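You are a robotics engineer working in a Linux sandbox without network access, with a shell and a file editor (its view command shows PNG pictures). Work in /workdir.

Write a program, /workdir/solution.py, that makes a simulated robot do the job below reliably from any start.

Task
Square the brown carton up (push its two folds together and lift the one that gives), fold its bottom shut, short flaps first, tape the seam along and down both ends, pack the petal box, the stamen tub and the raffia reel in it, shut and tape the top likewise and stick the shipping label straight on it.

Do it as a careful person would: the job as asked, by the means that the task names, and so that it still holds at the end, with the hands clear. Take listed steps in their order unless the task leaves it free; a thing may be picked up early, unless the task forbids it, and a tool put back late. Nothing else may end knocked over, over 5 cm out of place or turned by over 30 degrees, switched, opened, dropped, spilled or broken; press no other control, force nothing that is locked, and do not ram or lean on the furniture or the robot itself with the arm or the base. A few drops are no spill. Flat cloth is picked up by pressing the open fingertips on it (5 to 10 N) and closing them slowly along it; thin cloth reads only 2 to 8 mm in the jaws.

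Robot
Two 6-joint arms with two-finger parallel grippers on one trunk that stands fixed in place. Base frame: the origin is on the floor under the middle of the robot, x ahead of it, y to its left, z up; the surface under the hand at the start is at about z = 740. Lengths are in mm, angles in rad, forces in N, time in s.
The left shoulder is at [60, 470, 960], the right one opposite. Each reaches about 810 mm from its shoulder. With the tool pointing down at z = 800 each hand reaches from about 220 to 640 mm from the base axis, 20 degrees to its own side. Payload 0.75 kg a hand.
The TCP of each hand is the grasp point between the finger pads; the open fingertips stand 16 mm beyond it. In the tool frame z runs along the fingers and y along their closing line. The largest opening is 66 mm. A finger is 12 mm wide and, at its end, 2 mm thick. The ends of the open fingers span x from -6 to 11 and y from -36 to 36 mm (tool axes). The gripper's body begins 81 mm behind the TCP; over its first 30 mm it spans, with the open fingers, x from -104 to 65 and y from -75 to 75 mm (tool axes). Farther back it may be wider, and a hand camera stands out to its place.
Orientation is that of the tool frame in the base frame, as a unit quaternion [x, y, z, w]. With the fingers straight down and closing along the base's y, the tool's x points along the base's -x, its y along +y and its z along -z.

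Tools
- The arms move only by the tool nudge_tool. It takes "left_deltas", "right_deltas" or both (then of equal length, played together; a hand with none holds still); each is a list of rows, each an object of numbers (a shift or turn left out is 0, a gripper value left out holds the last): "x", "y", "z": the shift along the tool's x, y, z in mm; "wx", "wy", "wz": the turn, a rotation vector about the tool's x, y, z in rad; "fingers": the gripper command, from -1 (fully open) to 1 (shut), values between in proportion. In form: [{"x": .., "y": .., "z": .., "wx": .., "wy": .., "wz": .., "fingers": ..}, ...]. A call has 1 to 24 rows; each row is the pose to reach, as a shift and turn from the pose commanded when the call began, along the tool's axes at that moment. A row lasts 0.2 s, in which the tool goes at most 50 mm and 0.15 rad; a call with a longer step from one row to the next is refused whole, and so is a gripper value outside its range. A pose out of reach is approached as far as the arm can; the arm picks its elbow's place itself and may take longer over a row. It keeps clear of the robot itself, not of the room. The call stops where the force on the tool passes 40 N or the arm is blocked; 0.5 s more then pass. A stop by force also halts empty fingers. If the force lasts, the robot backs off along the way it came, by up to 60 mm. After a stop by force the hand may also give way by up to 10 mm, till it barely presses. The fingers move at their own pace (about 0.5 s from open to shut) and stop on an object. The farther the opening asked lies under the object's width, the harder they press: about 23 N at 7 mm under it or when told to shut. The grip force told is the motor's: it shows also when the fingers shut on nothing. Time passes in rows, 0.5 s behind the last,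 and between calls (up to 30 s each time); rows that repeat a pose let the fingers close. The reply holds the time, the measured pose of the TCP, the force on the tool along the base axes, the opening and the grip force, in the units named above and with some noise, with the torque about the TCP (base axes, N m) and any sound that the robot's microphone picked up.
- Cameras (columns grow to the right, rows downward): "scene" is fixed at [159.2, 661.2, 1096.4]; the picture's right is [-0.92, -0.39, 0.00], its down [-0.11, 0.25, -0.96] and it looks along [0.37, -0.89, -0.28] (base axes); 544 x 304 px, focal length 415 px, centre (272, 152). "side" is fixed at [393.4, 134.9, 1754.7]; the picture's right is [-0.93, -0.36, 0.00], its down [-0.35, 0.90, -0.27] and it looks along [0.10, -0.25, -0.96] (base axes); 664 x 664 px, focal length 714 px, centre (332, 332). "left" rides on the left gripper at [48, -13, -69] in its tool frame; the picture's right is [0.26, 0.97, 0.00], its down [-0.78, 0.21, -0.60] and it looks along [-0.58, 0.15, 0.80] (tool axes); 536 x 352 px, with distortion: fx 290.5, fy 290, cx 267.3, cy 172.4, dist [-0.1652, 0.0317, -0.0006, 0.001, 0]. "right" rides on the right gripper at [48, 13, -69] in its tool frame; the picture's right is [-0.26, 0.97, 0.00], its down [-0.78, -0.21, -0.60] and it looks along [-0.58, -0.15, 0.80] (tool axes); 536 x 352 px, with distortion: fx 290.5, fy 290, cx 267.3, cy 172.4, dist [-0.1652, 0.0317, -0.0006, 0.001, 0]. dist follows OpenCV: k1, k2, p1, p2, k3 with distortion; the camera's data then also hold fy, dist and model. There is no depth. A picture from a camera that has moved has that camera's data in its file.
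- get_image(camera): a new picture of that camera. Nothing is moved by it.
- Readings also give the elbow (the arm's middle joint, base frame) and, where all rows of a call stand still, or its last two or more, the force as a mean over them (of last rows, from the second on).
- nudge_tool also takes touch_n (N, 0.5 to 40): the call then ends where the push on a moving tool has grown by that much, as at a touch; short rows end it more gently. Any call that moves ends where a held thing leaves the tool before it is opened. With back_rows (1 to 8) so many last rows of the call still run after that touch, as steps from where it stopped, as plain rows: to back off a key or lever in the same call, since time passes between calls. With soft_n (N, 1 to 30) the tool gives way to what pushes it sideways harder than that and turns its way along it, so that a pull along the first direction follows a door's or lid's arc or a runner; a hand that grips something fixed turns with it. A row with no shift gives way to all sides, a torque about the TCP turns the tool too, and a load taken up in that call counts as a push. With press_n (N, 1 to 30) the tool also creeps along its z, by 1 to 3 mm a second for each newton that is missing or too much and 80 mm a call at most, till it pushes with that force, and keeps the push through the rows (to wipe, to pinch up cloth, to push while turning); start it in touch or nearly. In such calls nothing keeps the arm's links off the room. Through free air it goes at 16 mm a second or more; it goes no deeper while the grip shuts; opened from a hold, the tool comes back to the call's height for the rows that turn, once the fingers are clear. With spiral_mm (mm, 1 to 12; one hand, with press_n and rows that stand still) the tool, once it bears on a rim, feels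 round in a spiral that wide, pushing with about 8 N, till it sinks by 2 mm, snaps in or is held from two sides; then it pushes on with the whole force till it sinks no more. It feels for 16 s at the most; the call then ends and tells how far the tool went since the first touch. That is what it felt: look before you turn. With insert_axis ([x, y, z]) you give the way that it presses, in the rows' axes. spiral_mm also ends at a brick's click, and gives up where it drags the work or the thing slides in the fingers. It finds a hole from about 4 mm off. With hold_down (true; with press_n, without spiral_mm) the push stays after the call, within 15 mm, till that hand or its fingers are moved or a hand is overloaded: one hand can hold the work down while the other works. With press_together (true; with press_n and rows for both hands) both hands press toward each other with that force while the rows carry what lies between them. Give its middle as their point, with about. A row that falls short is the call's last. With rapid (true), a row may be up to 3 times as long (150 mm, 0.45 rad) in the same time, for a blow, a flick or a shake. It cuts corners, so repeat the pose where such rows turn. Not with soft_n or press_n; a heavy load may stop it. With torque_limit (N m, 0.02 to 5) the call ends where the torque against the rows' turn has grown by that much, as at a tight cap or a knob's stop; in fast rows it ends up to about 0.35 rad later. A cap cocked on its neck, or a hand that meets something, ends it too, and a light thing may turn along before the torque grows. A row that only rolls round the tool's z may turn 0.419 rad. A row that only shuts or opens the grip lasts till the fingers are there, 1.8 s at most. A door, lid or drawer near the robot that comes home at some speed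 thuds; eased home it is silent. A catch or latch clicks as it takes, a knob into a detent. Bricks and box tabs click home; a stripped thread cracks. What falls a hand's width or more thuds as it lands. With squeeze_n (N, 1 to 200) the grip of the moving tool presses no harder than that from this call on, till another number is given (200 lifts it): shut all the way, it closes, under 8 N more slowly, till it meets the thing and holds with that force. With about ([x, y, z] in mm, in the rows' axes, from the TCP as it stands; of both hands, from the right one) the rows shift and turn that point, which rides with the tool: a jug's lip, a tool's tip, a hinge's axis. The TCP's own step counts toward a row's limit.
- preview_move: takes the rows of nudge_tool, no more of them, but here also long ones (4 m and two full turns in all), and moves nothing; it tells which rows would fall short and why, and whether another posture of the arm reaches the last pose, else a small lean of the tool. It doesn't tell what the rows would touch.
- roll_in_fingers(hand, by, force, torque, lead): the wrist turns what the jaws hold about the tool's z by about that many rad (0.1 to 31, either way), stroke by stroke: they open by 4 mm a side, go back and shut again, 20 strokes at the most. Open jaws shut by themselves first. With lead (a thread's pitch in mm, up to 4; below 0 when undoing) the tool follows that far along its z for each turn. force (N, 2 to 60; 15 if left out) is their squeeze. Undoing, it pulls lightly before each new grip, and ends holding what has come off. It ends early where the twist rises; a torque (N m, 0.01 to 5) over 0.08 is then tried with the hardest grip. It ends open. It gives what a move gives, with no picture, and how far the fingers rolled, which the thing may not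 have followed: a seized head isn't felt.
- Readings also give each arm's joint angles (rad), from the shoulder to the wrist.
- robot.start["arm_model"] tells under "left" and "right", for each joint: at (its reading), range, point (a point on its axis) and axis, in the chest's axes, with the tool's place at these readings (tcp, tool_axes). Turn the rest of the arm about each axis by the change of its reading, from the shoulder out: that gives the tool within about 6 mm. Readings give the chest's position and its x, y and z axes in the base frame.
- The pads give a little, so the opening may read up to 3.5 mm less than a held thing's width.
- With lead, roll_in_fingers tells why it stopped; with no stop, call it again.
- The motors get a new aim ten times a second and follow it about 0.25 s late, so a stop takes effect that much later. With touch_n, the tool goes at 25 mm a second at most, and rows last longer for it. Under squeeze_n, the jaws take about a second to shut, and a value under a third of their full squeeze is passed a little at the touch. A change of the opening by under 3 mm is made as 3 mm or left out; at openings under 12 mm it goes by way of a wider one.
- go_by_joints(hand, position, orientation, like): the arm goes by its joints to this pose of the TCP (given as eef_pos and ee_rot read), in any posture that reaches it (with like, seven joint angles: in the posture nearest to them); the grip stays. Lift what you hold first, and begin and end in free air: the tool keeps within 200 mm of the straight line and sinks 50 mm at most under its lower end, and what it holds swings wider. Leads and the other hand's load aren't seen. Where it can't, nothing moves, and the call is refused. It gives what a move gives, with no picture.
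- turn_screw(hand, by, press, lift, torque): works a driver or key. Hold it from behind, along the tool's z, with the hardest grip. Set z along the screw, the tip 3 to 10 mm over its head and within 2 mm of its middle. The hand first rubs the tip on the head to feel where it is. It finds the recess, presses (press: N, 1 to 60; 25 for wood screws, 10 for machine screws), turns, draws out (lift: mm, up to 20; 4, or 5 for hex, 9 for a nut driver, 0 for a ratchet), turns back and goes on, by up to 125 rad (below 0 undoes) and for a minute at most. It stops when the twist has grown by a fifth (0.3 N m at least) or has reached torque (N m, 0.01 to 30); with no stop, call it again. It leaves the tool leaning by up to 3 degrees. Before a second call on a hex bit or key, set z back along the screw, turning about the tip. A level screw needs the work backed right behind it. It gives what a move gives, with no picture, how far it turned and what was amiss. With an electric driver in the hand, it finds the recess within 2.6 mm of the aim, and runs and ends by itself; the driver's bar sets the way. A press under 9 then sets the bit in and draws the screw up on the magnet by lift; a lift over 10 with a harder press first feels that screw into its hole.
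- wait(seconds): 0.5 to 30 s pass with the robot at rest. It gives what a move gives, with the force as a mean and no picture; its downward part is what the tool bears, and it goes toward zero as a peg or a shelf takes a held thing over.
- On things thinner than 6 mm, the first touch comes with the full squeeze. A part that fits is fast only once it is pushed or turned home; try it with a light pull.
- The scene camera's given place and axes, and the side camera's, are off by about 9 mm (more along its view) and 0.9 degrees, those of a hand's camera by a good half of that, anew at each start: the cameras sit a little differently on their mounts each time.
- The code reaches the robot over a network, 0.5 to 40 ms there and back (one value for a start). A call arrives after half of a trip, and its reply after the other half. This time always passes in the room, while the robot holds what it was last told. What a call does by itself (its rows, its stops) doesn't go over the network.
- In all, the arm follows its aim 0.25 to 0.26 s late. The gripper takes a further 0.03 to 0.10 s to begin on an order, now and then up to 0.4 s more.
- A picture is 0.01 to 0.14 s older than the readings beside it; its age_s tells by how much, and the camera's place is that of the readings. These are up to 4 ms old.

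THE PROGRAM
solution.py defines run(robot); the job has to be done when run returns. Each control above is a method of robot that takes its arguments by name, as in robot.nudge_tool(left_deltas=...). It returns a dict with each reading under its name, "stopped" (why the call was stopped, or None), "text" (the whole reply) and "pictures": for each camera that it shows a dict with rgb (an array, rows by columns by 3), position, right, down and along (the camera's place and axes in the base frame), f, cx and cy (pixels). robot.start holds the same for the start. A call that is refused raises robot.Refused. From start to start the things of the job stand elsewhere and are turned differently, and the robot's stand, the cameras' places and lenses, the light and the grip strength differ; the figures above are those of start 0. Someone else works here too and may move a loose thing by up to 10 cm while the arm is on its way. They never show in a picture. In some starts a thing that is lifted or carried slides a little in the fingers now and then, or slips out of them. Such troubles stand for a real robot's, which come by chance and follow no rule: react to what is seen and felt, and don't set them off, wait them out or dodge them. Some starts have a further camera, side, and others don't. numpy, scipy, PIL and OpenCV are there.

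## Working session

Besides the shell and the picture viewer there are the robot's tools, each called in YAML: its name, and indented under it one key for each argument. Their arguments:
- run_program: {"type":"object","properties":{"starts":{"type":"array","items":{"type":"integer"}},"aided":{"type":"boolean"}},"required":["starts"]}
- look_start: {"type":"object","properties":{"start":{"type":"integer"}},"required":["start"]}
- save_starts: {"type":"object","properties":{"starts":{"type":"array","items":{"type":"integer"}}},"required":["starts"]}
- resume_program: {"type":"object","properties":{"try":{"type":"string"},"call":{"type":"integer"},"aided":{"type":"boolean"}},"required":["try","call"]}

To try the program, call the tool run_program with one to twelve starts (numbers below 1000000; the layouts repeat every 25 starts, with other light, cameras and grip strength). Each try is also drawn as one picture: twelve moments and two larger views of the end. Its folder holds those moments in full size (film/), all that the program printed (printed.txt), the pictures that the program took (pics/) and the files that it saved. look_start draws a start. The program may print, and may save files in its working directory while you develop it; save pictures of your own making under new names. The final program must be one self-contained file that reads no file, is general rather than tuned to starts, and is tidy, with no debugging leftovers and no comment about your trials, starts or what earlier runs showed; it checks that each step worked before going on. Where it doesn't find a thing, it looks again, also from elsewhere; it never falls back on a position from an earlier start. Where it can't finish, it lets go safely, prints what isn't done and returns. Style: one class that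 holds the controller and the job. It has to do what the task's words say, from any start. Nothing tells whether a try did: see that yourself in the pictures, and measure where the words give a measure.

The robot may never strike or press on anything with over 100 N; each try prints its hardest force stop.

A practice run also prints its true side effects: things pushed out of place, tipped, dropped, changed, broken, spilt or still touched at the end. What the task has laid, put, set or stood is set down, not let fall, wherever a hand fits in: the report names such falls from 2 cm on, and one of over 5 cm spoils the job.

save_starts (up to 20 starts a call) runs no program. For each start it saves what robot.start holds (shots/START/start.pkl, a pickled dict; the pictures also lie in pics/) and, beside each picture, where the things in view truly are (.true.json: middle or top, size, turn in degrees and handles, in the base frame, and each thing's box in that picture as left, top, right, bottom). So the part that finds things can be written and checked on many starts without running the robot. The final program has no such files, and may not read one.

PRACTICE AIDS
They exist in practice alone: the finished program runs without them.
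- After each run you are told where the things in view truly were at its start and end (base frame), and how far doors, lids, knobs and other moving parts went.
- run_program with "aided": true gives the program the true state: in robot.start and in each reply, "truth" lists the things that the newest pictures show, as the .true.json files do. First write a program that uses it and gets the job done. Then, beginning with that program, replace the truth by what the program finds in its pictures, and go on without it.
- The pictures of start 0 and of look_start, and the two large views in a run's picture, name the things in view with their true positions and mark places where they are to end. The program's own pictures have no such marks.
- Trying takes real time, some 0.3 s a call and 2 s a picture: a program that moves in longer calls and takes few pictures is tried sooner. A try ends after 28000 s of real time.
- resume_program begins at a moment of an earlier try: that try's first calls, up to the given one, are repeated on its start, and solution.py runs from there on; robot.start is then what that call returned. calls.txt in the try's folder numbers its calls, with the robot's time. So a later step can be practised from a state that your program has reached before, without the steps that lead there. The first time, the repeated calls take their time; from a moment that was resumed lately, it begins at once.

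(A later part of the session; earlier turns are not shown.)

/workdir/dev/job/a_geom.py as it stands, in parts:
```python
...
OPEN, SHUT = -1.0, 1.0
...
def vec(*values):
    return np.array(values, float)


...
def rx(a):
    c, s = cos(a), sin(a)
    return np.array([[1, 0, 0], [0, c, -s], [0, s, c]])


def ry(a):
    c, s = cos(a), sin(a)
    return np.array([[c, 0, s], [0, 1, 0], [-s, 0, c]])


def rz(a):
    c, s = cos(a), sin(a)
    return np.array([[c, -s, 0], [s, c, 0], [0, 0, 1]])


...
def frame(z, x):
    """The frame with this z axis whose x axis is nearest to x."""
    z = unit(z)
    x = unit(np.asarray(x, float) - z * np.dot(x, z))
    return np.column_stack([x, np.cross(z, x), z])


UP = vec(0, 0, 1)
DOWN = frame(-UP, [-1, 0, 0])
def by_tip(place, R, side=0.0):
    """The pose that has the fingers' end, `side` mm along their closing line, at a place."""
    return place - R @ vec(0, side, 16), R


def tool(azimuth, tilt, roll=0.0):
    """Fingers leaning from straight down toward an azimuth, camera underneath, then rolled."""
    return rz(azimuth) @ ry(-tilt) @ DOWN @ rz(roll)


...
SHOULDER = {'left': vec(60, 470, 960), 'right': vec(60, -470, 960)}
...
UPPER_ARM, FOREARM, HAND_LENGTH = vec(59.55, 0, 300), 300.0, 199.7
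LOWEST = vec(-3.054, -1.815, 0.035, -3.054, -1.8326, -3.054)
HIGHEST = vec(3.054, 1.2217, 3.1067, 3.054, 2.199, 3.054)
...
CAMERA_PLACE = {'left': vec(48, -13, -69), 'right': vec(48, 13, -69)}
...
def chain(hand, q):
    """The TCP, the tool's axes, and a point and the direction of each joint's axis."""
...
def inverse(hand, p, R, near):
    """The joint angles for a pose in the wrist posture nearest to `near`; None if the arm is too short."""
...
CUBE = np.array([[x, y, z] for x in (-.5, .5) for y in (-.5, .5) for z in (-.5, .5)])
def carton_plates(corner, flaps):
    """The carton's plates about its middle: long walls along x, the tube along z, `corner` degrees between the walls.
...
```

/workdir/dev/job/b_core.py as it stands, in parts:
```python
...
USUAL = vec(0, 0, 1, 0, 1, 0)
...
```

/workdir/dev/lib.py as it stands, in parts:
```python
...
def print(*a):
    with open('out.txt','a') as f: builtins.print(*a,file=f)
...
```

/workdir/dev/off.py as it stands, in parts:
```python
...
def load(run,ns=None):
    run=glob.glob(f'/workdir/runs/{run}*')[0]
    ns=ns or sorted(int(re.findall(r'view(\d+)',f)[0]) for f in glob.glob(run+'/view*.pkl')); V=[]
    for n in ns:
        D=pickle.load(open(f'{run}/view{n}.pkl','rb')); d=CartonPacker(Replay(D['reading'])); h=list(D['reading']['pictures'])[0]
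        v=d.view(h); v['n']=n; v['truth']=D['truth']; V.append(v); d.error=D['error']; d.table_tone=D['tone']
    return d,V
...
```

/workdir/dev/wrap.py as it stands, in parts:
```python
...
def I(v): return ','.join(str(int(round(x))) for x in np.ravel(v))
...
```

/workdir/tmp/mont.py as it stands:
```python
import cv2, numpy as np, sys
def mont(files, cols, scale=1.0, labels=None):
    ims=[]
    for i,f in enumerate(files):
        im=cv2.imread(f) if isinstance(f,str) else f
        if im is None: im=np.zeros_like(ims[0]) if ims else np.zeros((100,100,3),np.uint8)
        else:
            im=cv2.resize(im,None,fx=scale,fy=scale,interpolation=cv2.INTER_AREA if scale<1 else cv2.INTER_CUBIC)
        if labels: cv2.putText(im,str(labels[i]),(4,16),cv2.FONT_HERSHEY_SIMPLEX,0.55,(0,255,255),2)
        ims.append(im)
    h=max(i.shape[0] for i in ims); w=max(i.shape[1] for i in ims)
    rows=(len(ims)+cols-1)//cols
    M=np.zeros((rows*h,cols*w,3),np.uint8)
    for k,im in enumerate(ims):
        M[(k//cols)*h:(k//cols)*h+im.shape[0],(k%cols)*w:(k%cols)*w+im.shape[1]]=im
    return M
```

```bash
cd /workdir && for f in e13 e14 e22 e23 e24; do echo "#### $f"; cat dev/$f.py; done
```

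```text
#### e13
def run(robot):
    d=resume(robot,'025_start9',62)
    t=d.truth['brown carton']; th=t['yaw']+90; C=Rz(th); a=np.radians(74)
    c=A([*t['centre'][:2],740.])+C@A([0,-170*np.cos(a),169])
    d.move(left=(d.aim['left'][0]+C@A([-20,25,200]),None,-1),right=[(d.aim['right'][0]+[0,-50,60],None,-1),(d.aim['right'][0]+[0,-50,280],None,-1)])
    d.move(left=d.via('left',[330,330,1050],DOWN))
    az=np.radians(20); z=A([np.cos(az),np.sin(az),0])
    G=frame(z,x=[np.sin(az),-np.cos(az),0])
    H0=c+C@A([-50.5,0,0])
    def P(H,b,r=65): return (H+C@Ry(b)@A([-r,0,0]),C@Ry(b)@G)
    g,R=P(H0,35); g0=H0+C@A([-78,0,20])
    for f in ([0,0,2,0,1,0],[0,0,2,0,-1,0],[0,0,2,2,1,0]): print(ik('right',g,R,A(f,float)),ik('right',*P(H0+[200,0,20],90),A(f,float)))
    d.move(right=d.via('right',g-R[:,2]*70+[0,0,100],R)); d.move(right=(g0-R[:,2]*50,R)); d.anchor(); d.look('right','a0')
    d.move(right=[(g0,R),(g,R)],step=12); d.move(right=[(None,None,1)]*4); d.look('scene','a1'); d.angles()
    for dz,b in ((40,35),(80,45),(120,60),(120,90),(120,110)):
        d.move(right=P(H0+[0,0,dz],b),turn=0.08,step=15); d.look('scene',f'a{d.n}'); d.angles()
#### e14
def run(robot):
    d=resume(robot,'029_start9',78)
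    d.look('scene'); 
    for k,t in d.truth.items():
        if k.startswith('brown'): print(k,{a:b for a,b in t.items() if a not in('name','box')})
    p,R=d.aim['right']; t=d.truth['brown carton']; th=t['yaw']+90
    R1=Rz(-th)@Rz(th)@Ry(5)@Rz(-th)@R
    g=A([500,-125,740+251.])
    d.move(right=[(p+[30,-40,-20],R1),(g+[0,0,50],R1)],step=20); d.anchor('right'); d.look('scene','a0'); d.angles()
    for z in (25,15,8,2):
        d.move(right=(g+[0,0,z],R1),step=8); d.look('scene'); d.angles()
    d.move(right=[(None,None,0)]*3); d.look('scene','a1'); d.angles()
    d.move(right=(g-R1[:,2]*70,None),step=15); d.look('scene','a2'); d.angles()
    for k,t in d.truth.items():
        if k.startswith('brown'): print(k,{a:b for a,b in t.items() if a not in('name','box')})
#### e22
def run(robot):
    d=resume(robot,'038_start9',162)
    c,C,th=boxframe(d)
    R0=d.aim['left'][1]; sg=-np.sign((C.T@R0)[0,1])
    RL=tool(th-90,50)
    def N(a,r=68,roll=0,y=40,w=33):
        R=C@Ry(roll)@C.T@RL; return (c+C@A([-86+r*S(a),y,r*K(a)+2])-R@A([0,sg*w,16]),R,1-w/16.5)
    def fo(a,r=68,extra=0): return (0.45*np.radians(a)/r*1e3+extra)*C@A([K(a+15*(a<75)),0,-S(a+15*(a<75))])
    d.push['left']=fo(25); d.move(left=[N(22,60,25,w=10),N(25,64,15)],step=5); d.look('scene','a1'); d.angles()
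    for a in (35,50,65,78):
        d.push['left']=fo(a); d.move(left=N(a),step=6); d.look('scene',f'a{a}'); d.angles()
    d.push['left']=fo(40); d.move(left=[N(60),N(42)],step=10); d.look('scene'); d.angles()
    d.push['right']*=0; p=d.aim['right'][0]; d.move(right=(p+C@A([0,-40,50]),None)); c,C,th=boxframe(d); d.angles()
    RR=tool(th+90,45)
    def F(u,v): return (c+C@A([87-u,-10,v])-RR@tip,RR,1)
    d.move(right=[(p+C@A([0,-60,130]),None),F(-45,130),F(-40,68)]); d.anchor('right')
    for b in (-5,15,35,55,75,90):
        d.push['right']=0.45*np.radians(max(b,0))/60*1e3*C@A([-K(b),0,-S(b)]); r=66-b/9
        d.move(right=F(r*S(b),r*K(b)),step=8); d.look('scene',f'a{100+b}'); d.angles()
    for a,r in ((55,64),(70,60),(82,56),(90,52)):
        d.push['left']=fo(a,r); d.move(left=N(a,r,y=55),step=6); d.look('scene',f'a{200+a}'); d.angles()
#### e23
def run(robot):
    d=resume(robot,'038_start9',155)
    c,C,th=boxframe(d); d.push['right']=A([0,0,-6.])
    RL=C.T@tool(th-90,55); H=c+C@A([-85,0,0])
    def N(a,r=64,y=88,back=0,g=1): R=C@Ry(a)@RL; return (H+C@A([r*S(a),y,r*K(a)])-R[:,2]*back,R,g)
    d.move(left=[(None,None,-0.3)]*3+[N(-9,g=-0.3)],step=15); d.move(left=[(None,None,1)]*4)
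    for a in (15,30,45,55):
        d.push['left']=A([0,0,-5.]); d.move(left=N(a),step=6); d.look('scene',f'a{a}'); d.angles()
    d.push['right']*=0; p=d.aim['right'][0]; d.move(right=(p+C@A([0,-40,50]),None)); c,C,th=boxframe(d); d.angles()
    RR=tool(th+90,45)
    def F(u,v): return (c+C@A([87-u,-45,v])-RR@tip,RR,1)
    d.move(right=[(p+C@A([0,-60,130]),None),F(-45,130),F(-40,68)]); d.anchor('right')
    for b in (-5,15,35,55,75,90):
        d.push['right']=0.25*np.radians(max(b,0))/60*1e3*C@A([-K(b),0,-S(b)]); r=66-b/9
        d.move(right=F(r*S(b),r*K(b)),step=8); d.look('scene',f'a{100+b}'); d.angles()
    d.push['right']=A([0,0,-16.]); d.move(right=[(None,None)]*2); d.look('scene','a200'); d.angles()
#### e24
def run(robot):
    d=resume(robot,'040_start9',168)
    c,C,th=boxframe(d); p=d.aim['right'][0]
    RL=C.T@tool(th-90,55); H=c+C@A([-88,0,0])
    def N(a,r=64,y=88,back=0,g=1): R=C@Ry(a)@RL; return (H+C@A([r*S(a),y,r*K(a)])-R[:,2]*back,R,g)
    d.move(left=[N(40),N(22)],step=8); c,C,th=boxframe(d); d.angles()
    RR=tool(th+90,45)
    def F(u,v): return (c+C@A([87-u,-60,v])-RR@tip,RR,1)
    d.move(right=[(p+C@A([0,-20,80]),None),F(-45,130),F(-40,68)]); d.anchor('right')
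    for b in (-5,25,55,75,90):
        d.push['right']=0.25*np.radians(max(b,0))/60*1e3*C@A([-K(b),0,-S(b)]); r=66-b/9
        d.move(right=F(r*S(b),r*K(b)),step=8); d.look('scene',f'a{100+b}'); d.angles()
    d.push['right']=A([0,0,-15.]); d.move(right=[(None,None)]*2)
    p,R=d.aim['left']; d.push['left']*=0
    d.move(left=[(None,None,0.2)]*3+[(p-R[:,2]*60,None)],step=15); c,C,th=boxframe(d); d.angles()
    RL=tool(th-50,50); sg=-np.sign((C.T@RL)[0,1])
    def N(u,v): return (c+C@A([-86+u,-25,v+2])-RL@A([0,sg*34,16]),RL,-1)
    d.move(left=[(d.aim['left'][0]+[-20,0,60],None),N(5,110),N(10,68)]); d.anchor('left')
    for a in (35,55,75,90):
        d.push['left']=0.25*np.radians(a)/60*1e3*C@A([K(a),0,-S(a)])
        d.move(left=N(60*S(a),60*K(a)),step=6); d.look('scene',f'a{200+a}'); d.angles()
    d.push['left']=A([0,0,-18.]); d.move(left=[(None,None)]*2); d.push['right']*=0
    d.move(right=(d.aim['right'][0]+[0,-60,100],None),step=15); d.look('scene','a300'); d.angles(); d.show()
    d.move(right=(c+A([20,-190,130]),tool(90,10),-1)); d.look('right','a301'); d.look('left','a302')
```

```bash
cd /workdir && for f in e25 e28 e29; do echo "#### $f"; cat dev/$f.py; done; cat dev/v.py; cat dev/off.py; python3 -c "
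import json
for t in json.load(open('shots/9/pics/000_side.true.json')) if 0 else []: print(t)
"; ls shots/9 shots/9/pics; ls runs | tail -20
```

```text
#### e25
def run(robot):
    d=resume(robot,'042_start9',200)
    d.move(right=(A([400,-440,950.]),DOWN,-1)); d.anchor('right'); d.look('right','a0')
    t=d.truth.get('red tape gun',dict(handles=[[366,-457,769]],yaw=0)); print(t)
    Y=Rz(t['yaw']); g=A(t['handles'][0])+Y@A([44,0,-2]); R=Y@DOWN
    d.move(right=[(g+[0,0,60],R)]); d.anchor('right'); d.look('right','a1')
    d.move(right=[(g,R)],step=15); d.move(right=[(None,None,1)]*3); d.look('right','a2'); gunpose(d)
    k=3
    for seq in ([10,20],[30,40],[50,60]):
        d.push['right']=A([0,0,4.])
        d.move(right=[(g+Y@A([190*(1-K(a))*0.5,0,190*S(a)]),R) for a in seq],step=15)
        d.look('right',f'a{k}'); gunpose(d); k+=1
    d.move(right=(g+[0,0,300],R),step=20); d.look('right','a6'); d.look('scene','a7'); gunpose(d)
#### e28
def run(robot):
    d=resume(robot,'045_start9',249)
    c,C,th=boxframe(d)
    gx=A([-S(55),0,K(55)]); gy=A([0,1,0.]); G=np.column_stack([gx,gy,np.cross(gx,gy)]); rol=A([15,9,-24])+236*gx-32.5*unit([0,1,0.])+A([0,-10,0])
    def P(y,z,phi,x=0):
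        W=C@Rx(-phi)@frame([-1,0,0],x=[0,0,-1]); R=W@G.T
        return (c+C@A([x,y,z])-R@rol,R)
    def L(n): d.look('scene',f'a{n}'); d.look('side',f'c{n}'); gunpose(d)
    d.push['right']=C@A([0,2,2.])
    for k,phi in enumerate((0,-15,-30)):
        d.move(right=[P(-15,12,phi)],step=8,turn=0.05)
    L(0)
    d.move(right=[P(-5,22,-35)],step=5,turn=0.05); L(1)
    d.move(right=[P(0,25,-50)],step=5,turn=0.05); L(2)
    d.move(right=[P(0,60,-50)],step=5,turn=0.05); L(3)
    d.move(right=[P(0,110,-50)],step=8,turn=0.05); L(4)
    d.move(right=[P(-30,170,-50)],step=8,turn=0.05); L(5)
#### e29
def run(robot):
    d=resume(robot,'046_start9',261)
    def L(n): d.look('scene',f'a{n}'); d.look('side',f'c{n}'); gunpose(d)
    p,R=d.aim['right']; d.push['right']=A([0,2,4.])
    for k,v in enumerate(([0,25,0],[0,35,25],[0,35,55],[0,35,85],[0,35,125],[0,35,170])):
        d.move(right=(p+v,R),step=6); L(k)
#!/usr/bin/env python3
"""v.py [run] pattern cols scale : montage of saved pictures of the last run"""
import sys,glob,os,re; sys.path.insert(0,'/workdir/tmp')
from mont import *
a=sys.argv[1:]
run=a.pop(0) if a[0].startswith('runs/') else sorted(glob.glob('/workdir/runs/*'),key=os.path.getmtime)[-1]
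fs=[]
for pat in a[0].split(','):
    fs+=sorted(glob.glob(f'{run}/{pat}.png'),key=lambda f:[int(x) if x.isdigit() else x for x in re.split(r'(\d+)',f)])
g=float(a[3]) if len(a)>3 else 0.75
ims=[(255*(cv2.imread(f)/255.)**g).astype(np.uint8) for f in fs]
ims=[cv2.resize(i,None,fx=352/i.shape[0],fy=352/i.shape[0],interpolation=cv2.INTER_AREA) if i.shape[0]>400 and len(set(j.shape for j in ims))>1 else i for i in ims]
cv2.imwrite('/workdir/tmp/a.png',mont(ims,int(a[1]),float(a[2]),[os.path.basename(f)[:-4] for f in fs]))
print(run,len(fs))

if os.path.exists(run+'/out.txt') and not os.environ.get('Q'): print(open(run+'/out.txt').read())
"""offline helpers: loads the job code and the views that a run saved"""
import glob,re,sys,os
exec(''.join(open(f).read() for f in sorted(glob.glob('/workdir/dev/job/[a-y]_*.py'))+['/workdir/dev/wrap.py']),globals())
log=print
class Replay:
    def __init__(s,r): s.start=r
    def get_image(s,camera): return s.start
def load(run,ns=None):
    run=glob.glob(f'/workdir/runs/{run}*')[0]
    ns=ns or sorted(int(re.findall(r'view(\d+)',f)[0]) for f in glob.glob(run+'/view*.pkl')); V=[]
    for n in ns:
        D=pickle.load(open(f'{run}/view{n}.pkl','rb')); d=CartonPacker(Replay(D['reading'])); h=list(D['reading']['pictures'])[0]
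        v=d.view(h); v['n']=n; v['truth']=D['truth']; V.append(v); d.error=D['error']; d.table_tone=D['tone']
    return d,V
def picture(v):
    g=np.exp(np.stack([v['tone'][...,1],0*v['light'],v['tone'][...,0]],-1)); g=g/g.mean(2,keepdims=True)*(v['light'][...,None]+4)-4
    return (255*np.clip(g/255,0,1)**0.8).astype(np.uint8)
def overlay(d,v,solids,colour=None,cam=None,zoom=1):
    im=cv2.resize(picture(v),None,fx=zoom,fy=zoom); cam=cam or d.camera(v); m=outline(cam,solids)
    if not len(m): return im
    px=locate(cam,solids,m); o=find_edges(d.shows(v,colour),v['clear'],px,m[:,3:],3) if colour else np.zeros(len(m))
    for p,k in zip(px,o): cv2.circle(im,tuple(np.round(((p+.5)*zoom-.5)*16).astype(int)),16,(0,255,0) if abs(k)<1.5 else (0,0,255),-1,shift=4)
    return im
sys.path.insert(0,'/workdir/tmp'); from mont import mont
shots/9:
pics
start.pkl

shots/9/pics:
000_left.json
000_left.png
000_left.true.json
000_right.json
000_right.png
000_right.true.json
000_scene.json
000_scene.png
000_scene.true.json
000_side.json
000_side.png
000_side.true.json
041_start9
042_start9
043_start9
044_start9
045_start9
046_start9
047_start9
048_start22
048_start47
048_start9
049_start22
049_start47
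049_start9
050_start47
050_start9
051_start9
052_start9
053_start9
054_start9
055_start9
```

View /workdir/shots/9/pics/000_side.png

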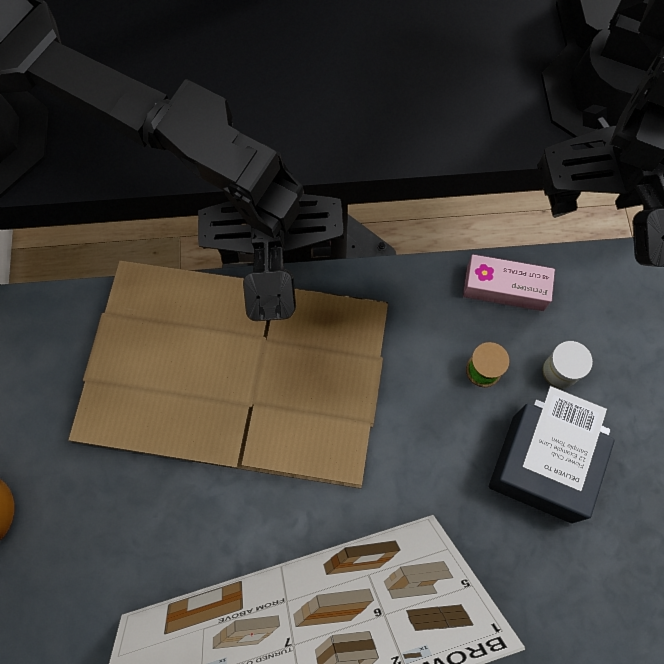

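```bash
cd /workdir && python3 -c "
import json
d=json.load(open('shots/9/pics/000_side.true.json'))
for t in (d if isinstance(d,list) else d['things']): print({k:v for k,v in t.items() if k!='box'})
"
```

```text
{'name': 'brown carton', 'centre': [433.0, -36.0, 742.0], 'size': [240.0, 101.0, 4.0], 'yaw': -104.0, 'tilt': 0, 'foot_top_z': [740.0, 743.0]}
{'name': 'petal box', 'centre': [319.0, 286.0, 760.0], 'size': [120.0, 52.0, 40.0], 'yaw': -106.0, 'tilt': 0, 'foot_top_z': [740.0, 780.0]}
{'name': 'brown carton inside', 'top': [390.0, -25.0, 828.0], 'size': [228.0, 158.0], 'yaw': -104.0}
{'name': 'stamen tub', 'centre': [453.0, 343.0, 769.0], 'size': [53.0, 53.0, 58.0], 'yaw': -90.0, 'tilt': 0, 'foot_top_z': [740.0, 798.0]}
{'name': 'raffia reel', 'centre': [442.0, 235.0, 765.0], 'size': [48.0, 48.0, 51.0], 'yaw': -84.0, 'tilt': 0, 'foot_top_z': [740.0, 791.0]}
{'name': 'shipping label', 'centre': [560.0, 308.0, 815.0], 'size': [76.0, 114.0, 0.0], 'yaw': -118.0, 'tilt': 0, 'foot_top_z': [814.0, 816.0]}
{'name': 'brown carton left bottom flap', 'centre': [354.0, 19.0, 749.0], 'handles': [[314.0, 1.0, 750.0]], 'moves': 'turns', 'axis': [-0.24, -0.97, 0.03], 'pivot': [396.0, 9.0, 749.0], 'now': 0.0, 'shut_open': [90.0, 0.0]}
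{'name': 'brown carton front bottom flap', 'centre': [342.0, -14.0, 742.0], 'handles': [[317.0, 32.0, 742.0]], 'moves': 'turns', 'axis': [0.24, 0.97, 0.0], 'pivot': [384.0, -24.0, 742.0], 'now': 0.0, 'shut_open': [90.0, 0.0]}
{'name': 'brown carton left wall', 'centre': [441.0, -2.0, 749.0], 'moves': 'turns', 'axis': [-0.97, 0.24, 0.0], 'pivot': [421.0, -84.0, 750.0], 'now': 2.0, 'shut_open': [90.0, 0.0]}
{'name': 'brown carton back bottom flap', 'centre': [302.0, -179.0, 752.0], 'handles': [[259.0, -208.0, 752.0]], 'moves': 'turns', 'axis': [-0.24, -0.97, 0.0], 'pivot': [344.0, -189.0, 752.0], 'now': 0.0, 'shut_open': [90.0, 0.0]}
{'name': 'brown carton back wall', 'centre': [393.0, -201.0, 752.0], 'moves': 'turns', 'axis': [-0.97, 0.24, 0.0], 'pivot': [364.0, -318.0, 750.0], 'now': 178.0, 'shut_open': [90.0, 0.0]}
{'name': 'brown carton left top flap', 'centre': [529.0, -23.0, 749.0], 'handles': [[562.0, -31.0, 749.0]], 'moves': 'turns', 'axis': [0.24, 0.97, -0.03], 'pivot': [487.0, -13.0, 749.0], 'now': 0.0, 'shut_open': [90.0, 0.0]}
{'name': 'brown carton front top flap', 'centre': [524.0, -58.0, 742.0], 'handles': [[558.0, -66.0, 742.0]], 'moves': 'turns', 'axis': [-0.24, -0.97, 0.0], 'pivot': [482.0, -48.0, 742.0], 'now': 0.0, 'shut_open': [90.0, 0.0]}
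{'name': 'brown carton back top flap', 'centre': [484.0, -223.0, 752.0], 'handles': [[518.0, -231.0, 752.0]], 'moves': 'turns', 'axis': [0.24, 0.97, 0.0], 'pivot': [442.0, -213.0, 752.0], 'now': 0.0, 'shut_open': [90.0, 0.0]}
{'name': 'label feeder', 'centre': [583.0, 296.0, 777.0], 'size': [120.0, 118.0, 75.0], 'yaw': -118.0, 'tilt': 0, 'foot_top_z': [740.0, 815.0]}
{'name': 'carton leaflet', 'centre': [776.0, -47.0, 873.0], 'size': [420.0, 193.0, 265.0], 'yaw': -77.0, 'tilt': 0, 'foot_top_z': [740.0, 1005.0]}
```

```bash
cd /workdir
cat > dev/clear.py <<'E'
exec(open('/workdir/dev/off.py').read())
from scipy.spatial import cKDTree
def blk(lo,hi): return (vec(*lo)+vec(*hi))/2+CUBE*(vec(*hi)-vec(*lo))
def cloud(V,sp=5):
    n=[max(2,int(np.linalg.norm(V[k]-V[0])/sp)+1) for k in (4,2,1)]
    g=np.stack(np.meshgrid(*[np.linspace(0,1,k) for k in n],indexing='ij'),-1).reshape(-1,3); g=g[((g==0)|(g==1)).any(1)]
    w=np.prod(np.where(CUBE[None]>0,g[:,None],1-g[:,None]),2); return w@V
_c={}
def parts(hand,w):
    if (hand,w) not in _c:
        P={}
        for s,n in((-1,'f-'),(1,'f+')):
            P[n]=cloud(np.array([[(-6,6)[i] if k else(-22,14)[i],s*(w/2+j*(2 if k else 30)),16 if k else -75] for i in(0,1) for j in(0,1) for k in(0,1)],float),3)
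        y=CAMERA_PLACE[hand][1]
        P['rail']=cloud(blk((-25,-75,-105),(20,75,-79))); P['brk']=cloud(blk((-104,-21,-125),(-25,21,-81))); P['cam']=cloud(blk((30,y-18,-98),(65,y+18,-62)))
        P['wrist']=cloud(blk((-28,-30,-225),(28,30,-105)),8); _c[hand,w]=P
    return _c[hand,w]
def world(hand,p,R,w,q=None):
    P={k:p+v@R.T for k,v in parts(hand,w).items()}
    if q is not None:
        pts=chain(hand,q)[2]; a=frame(pts[3]-pts[2],UP+0.01); P['fore']=pts[2]+cloud(blk((-25,-28,0),(25,28,300)),10)@a.T
    return P
def sdf(pts,V):
    E=np.array([V[4]-V[0],V[2]-V[0],V[1]-V[0]]); L=np.linalg.norm(E,axis=1); d=np.abs((pts-V.mean(0))@np.linalg.inv(E))*L-L/2
    return np.linalg.norm(np.maximum(d,0),axis=1)+np.minimum(d.max(1),0)
NAMES=['Wr','Lr','lr','Wf','Sf','sf','Wl','Ll','ll','Wn','Sn','sn']
def gaps(P,solids,names=NAMES,lim=15):
    o=[]
    for k,v in P.items():
        for n,V in zip(names,solids):
            g=sdf(v,V).min()
            if g<lim: o.append(f'{k}/{n}:{g:.0f}')
    return ' '.join(o)
def between(P,Q):
    return min((cKDTree(b).query(a)[0].min().round(),k,l) for k,a in P.items() for l,b in Q.items())
def reach(hand,p,R,near=USUAL):
    q=inverse(hand,p,R,near); D=np.linalg.norm(p-HAND_LENGTH*R[:,2]-SHOULDER[hand])
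    return q,f'D{D:.0f} '+('--' if q is None else 'q'+I(np.degrees(q[1:]))+('' if ((q>LOWEST+.08)&(q<HIGHEST-.08)).all() else '!!'))
E
cat > tmp/t1.py <<'E'
exec(open('/workdir/dev/clear.py').read())
for cx,cy,psi,top in((430,-140,-20,927),(490,-140,-20,841)):
    B=rz(psi); O=vec(cx,cy,top); W=lambda p,R:(O+B@p,B@R)
    def box(Lr,Sf,Ll,Sn): return O-UP*50.7+carton_plates(90,[Lr,Sf,Ll,Sn,0,0,0,0])@B.T
    def pinch(a,tilt=70): return W(vec(-100,86.85,0)+rx(a)@vec(0,0,62),rx(a)@tool(0,tilt))
    def both(x,y,z,tau,lam):
        R=rx(lam)@ry(-tau)@DOWN@rz(-90); s=np.sign(R[0,1]); return W(*by_tip(vec(x,y,z),R,35*s))
    print(cx,top)
    for a,fl,r,w in[(-8,(-10,0,-8,0),W(*by_tip(vec(-137,-20,60),tool(0,10))),0),(-8,(-10,0,-8,105),W(*by_tip(vec(-68,-5,-17),tool(0,10))),0),
        (-8,(-10,0,-8,55),both(145,30,66,35,20),66),(-8,(-10,55,-8,55),both(66,20,38,35,20),66),(-8,(-10,90,-8,93),both(52,5,-2,25,20),66),(20,(-10,90,20,93),both(52,5,-2,25,20),66),(40,(-10,90,40,93),both(52,5,-2,25,20),66)]:
        l=pinch(a); ql,tl=reach('left',*l); qr,tr=reach('right',*r); P=world('left',*l,4,ql); Q=world('right',*r,w,qr); S=box(*fl)
        print(fl,tl,tr,between(P,Q),'\n    L',gaps(P,S),'| R',gaps(Q,S))
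E
python3 tmp/t1.py
```

```text
430 927
(-10, 0, -8, 0) D445 q24,97,-92,45,123 D484 q13,85,-10,81,83 (np.float64(18.0), 'rail', 'cam') 
    L f-/Ll:0 f-/Sn:-1 f+/Ll:0 | R f-/Sn:7 f+/Sn:7
(-10, 0, -8, 105) D445 q24,97,-92,45,123 D479 q22,87,-10,69,77 (np.float64(15.0), 'f-', 'rail') 
    L f-/Ll:0 f+/Ll:0 | R f-/Sn:-2 f+/Sn:-2
(-10, 0, -8, 55) D445 q24,97,-92,45,123 D505 q25,78,-30,47,-8 (np.float64(96.0), 'f-', 'rail') 
    L f-/Ll:0 f+/Ll:0 | R f-/Sf:4
(-10, 55, -8, 55) D445 q24,97,-92,45,123 D456 q19,94,-39,44,9 (np.float64(52.0), 'f-', 'rail') 
    L f-/Ll:0 f+/Ll:0 | R f-/Sf:-2 f+/Sn:-2 rail/Sn:13 cam/Sn:12
(-10, 90, -8, 93) D445 q24,97,-92,45,123 D435 q17,99,-25,38,-2 (np.float64(55.0), 'f-', 'brk') 
    L f-/Ll:0 f+/Ll:0 | R f-/Sf:-2 f+/Sn:-0 cam/Lr:9
(-10, 90, 20, 93) D494 q33,82,-83,59,88 D435 q17,99,-25,38,-2 (np.float64(42.0), 'f-', 'rail') 
    L f-/Ll:0 f+/Ll:0 | R f-/Sf:-2 f+/Sn:-0 brk/Ll:4 cam/Lr:9
(-10, 90, 40, 93) D523 q41,72,-82,68,68 D435 q17,99,-25,38,-2 (np.float64(22.0), 'f-', 'rail') 
    L f-/Ll:0 f+/Ll:0 | R f-/Sf:-2 f+/Sn:-0 brk/Ll:9 cam/Lr:9
490 841
(-10, 0, -8, 0) D457 q37,93,73,-41,-42 D478 q23,87,-10,68,79 (np.float64(18.0), 'rail', 'cam') 
    L f-/Ll:0 f-/Sn:-1 f+/Ll:0 | R f-/Sn:7 f+/Sn:7
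(-10, 0, -8, 105) D457 q37,93,73,-41,-42 D495 q35,82,-11,60,73 (np.float64(15.0), 'f-', 'rail') 
    L f-/Ll:0 f+/Ll:0 | R f-/Sn:-2 f+/Sn:-2
(-10, 0, -8, 55) D457 q37,93,73,-41,-42 D527 q39,70,-31,39,-8 (np.float64(96.0), 'f-', 'rail') 
    L f-/Ll:0 f+/Ll:0 | R f-/Sf:4
(-10, 55, -8, 55) D457 q37,93,73,-41,-42 D475 q33,88,-44,34,12 (np.float64(52.0), 'f-', 'rail') 
    L f-/Ll:0 f+/Ll:0 | R f-/Sf:-2 f+/Sn:-2 rail/Sn:13 cam/Sn:12
(-10, 90, -8, 93) D457 q37,93,73,-41,-42 D460 q32,93,-27,29,-3 (np.float64(55.0), 'f-', 'brk') 
    L f-/Ll:0 f+/Ll:0 | R f-/Sf:-2 f+/Sn:-0 cam/Lr:9
(-10, 90, 20, 93) D503 q45,79,-92,52,98 D460 q32,93,-27,29,-3 (np.float64(42.0), 'f-', 'rail') 
    L f-/Ll:0 f+/Ll:0 | R f-/Sf:-2 f+/Sn:-0 brk/Ll:4 cam/Lr:9
(-10, 90, 40, 93) D534 q53,68,-89,62,75 D460 q32,93,-27,29,-3 (np.float64(22.0), 'f-', 'rail') 
    L f-/Ll:0 f+/Ll:0 | R f-/Sf:-2 f+/Sn:-0 brk/Ll:9 cam/Lr:9
```

```bash
cd /workdir && ls runs/054_start9/state*.pkl | sed 's/.*state//; s/.pkl//' | sort -n | tail -4; tail -4 runs/054_start9/calls.txt | cut -c1-150; tail -5 runs/054_start9/out.txt; python3 - <<'E'
import pickle,numpy as np
L=pickle.load(open('tmp/layouts.pkl','rb')); print(type(L)); k=list(L)[0] if isinstance(L,dict) else 0; print(k, {n:(t['centre'],t.get('yaw')) for n,t in L[k].items() if 'centre' in t and 'flap' not in n} if isinstance(L[k],dict) else L[k])
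E
```

```text
124
125
126
127
124 110.0 s get_image
125 111.2 s nudge_tool
126 112.7 s nudge_tool
127 112.7 s get_image
[118] l p=470,100,905 e=3,3,1 F=2,1,3 r p=398,-197,896 e=3,0,3 F=6,3,-3 w 93 B ? 0 0 -0 T 0 0 0 -0 (444,-3,817 -104 39)
[120] l p=470,99,871 e=3,3,1 F=2,1,2 r p=388,-239,883 e=3,0,3 F=5,3,-3 w 75 B ? 0 0 -0 T 0 0 0 -0 (441,-15,800 -104 29)
[122] l p=469,99,814 e=2,3,1 F=2,0,3 r p=388,-238,899 e=2,-2,1 F=0,-1,-4 w 70 B ? 0 0 -0 T 0 0 0 -0 (438,-27,771 -104 14)
[124] l p=469,100,771 e=3,4,0 F=-6,8,2 r p=392,-221,913 e=2,-1,4 F=-2,-2,0 w 69 B ? 0 0 -0 T 0 0 0 -0 (437,-30,750 -104 4)
[127] l p=481,143,887 e=0,0,0 F=-1,0,-3 r p=383,-260,1045 e=0,0,0 F=1,1,-4 w 66 B 0 0 0 -0 T 0 0 0 -0 (437,-30,742 -104 0)
<class 'dict'>
0 {'brown carton': ([514.0, -193.0, 742.0], -102.0), 'petal box': ([454.0, 122.0, 760.0], -87.0), 'stamen tub': ([497.0, 229.0, 769.0], -86.0), 'raffia reel': ([535.0, 112.0, 765.0], -92.0), 'shipping label': ([615.0, 104.0, 815.0], -88.0), 'brown carton left wall': ([522.0, -158.0, 749.0], None), 'brown carton back wall': ([478.0, -359.0, 752.0], None), 'label feeder': ([641.0, 105.0, 777.0], -88.0)}
```

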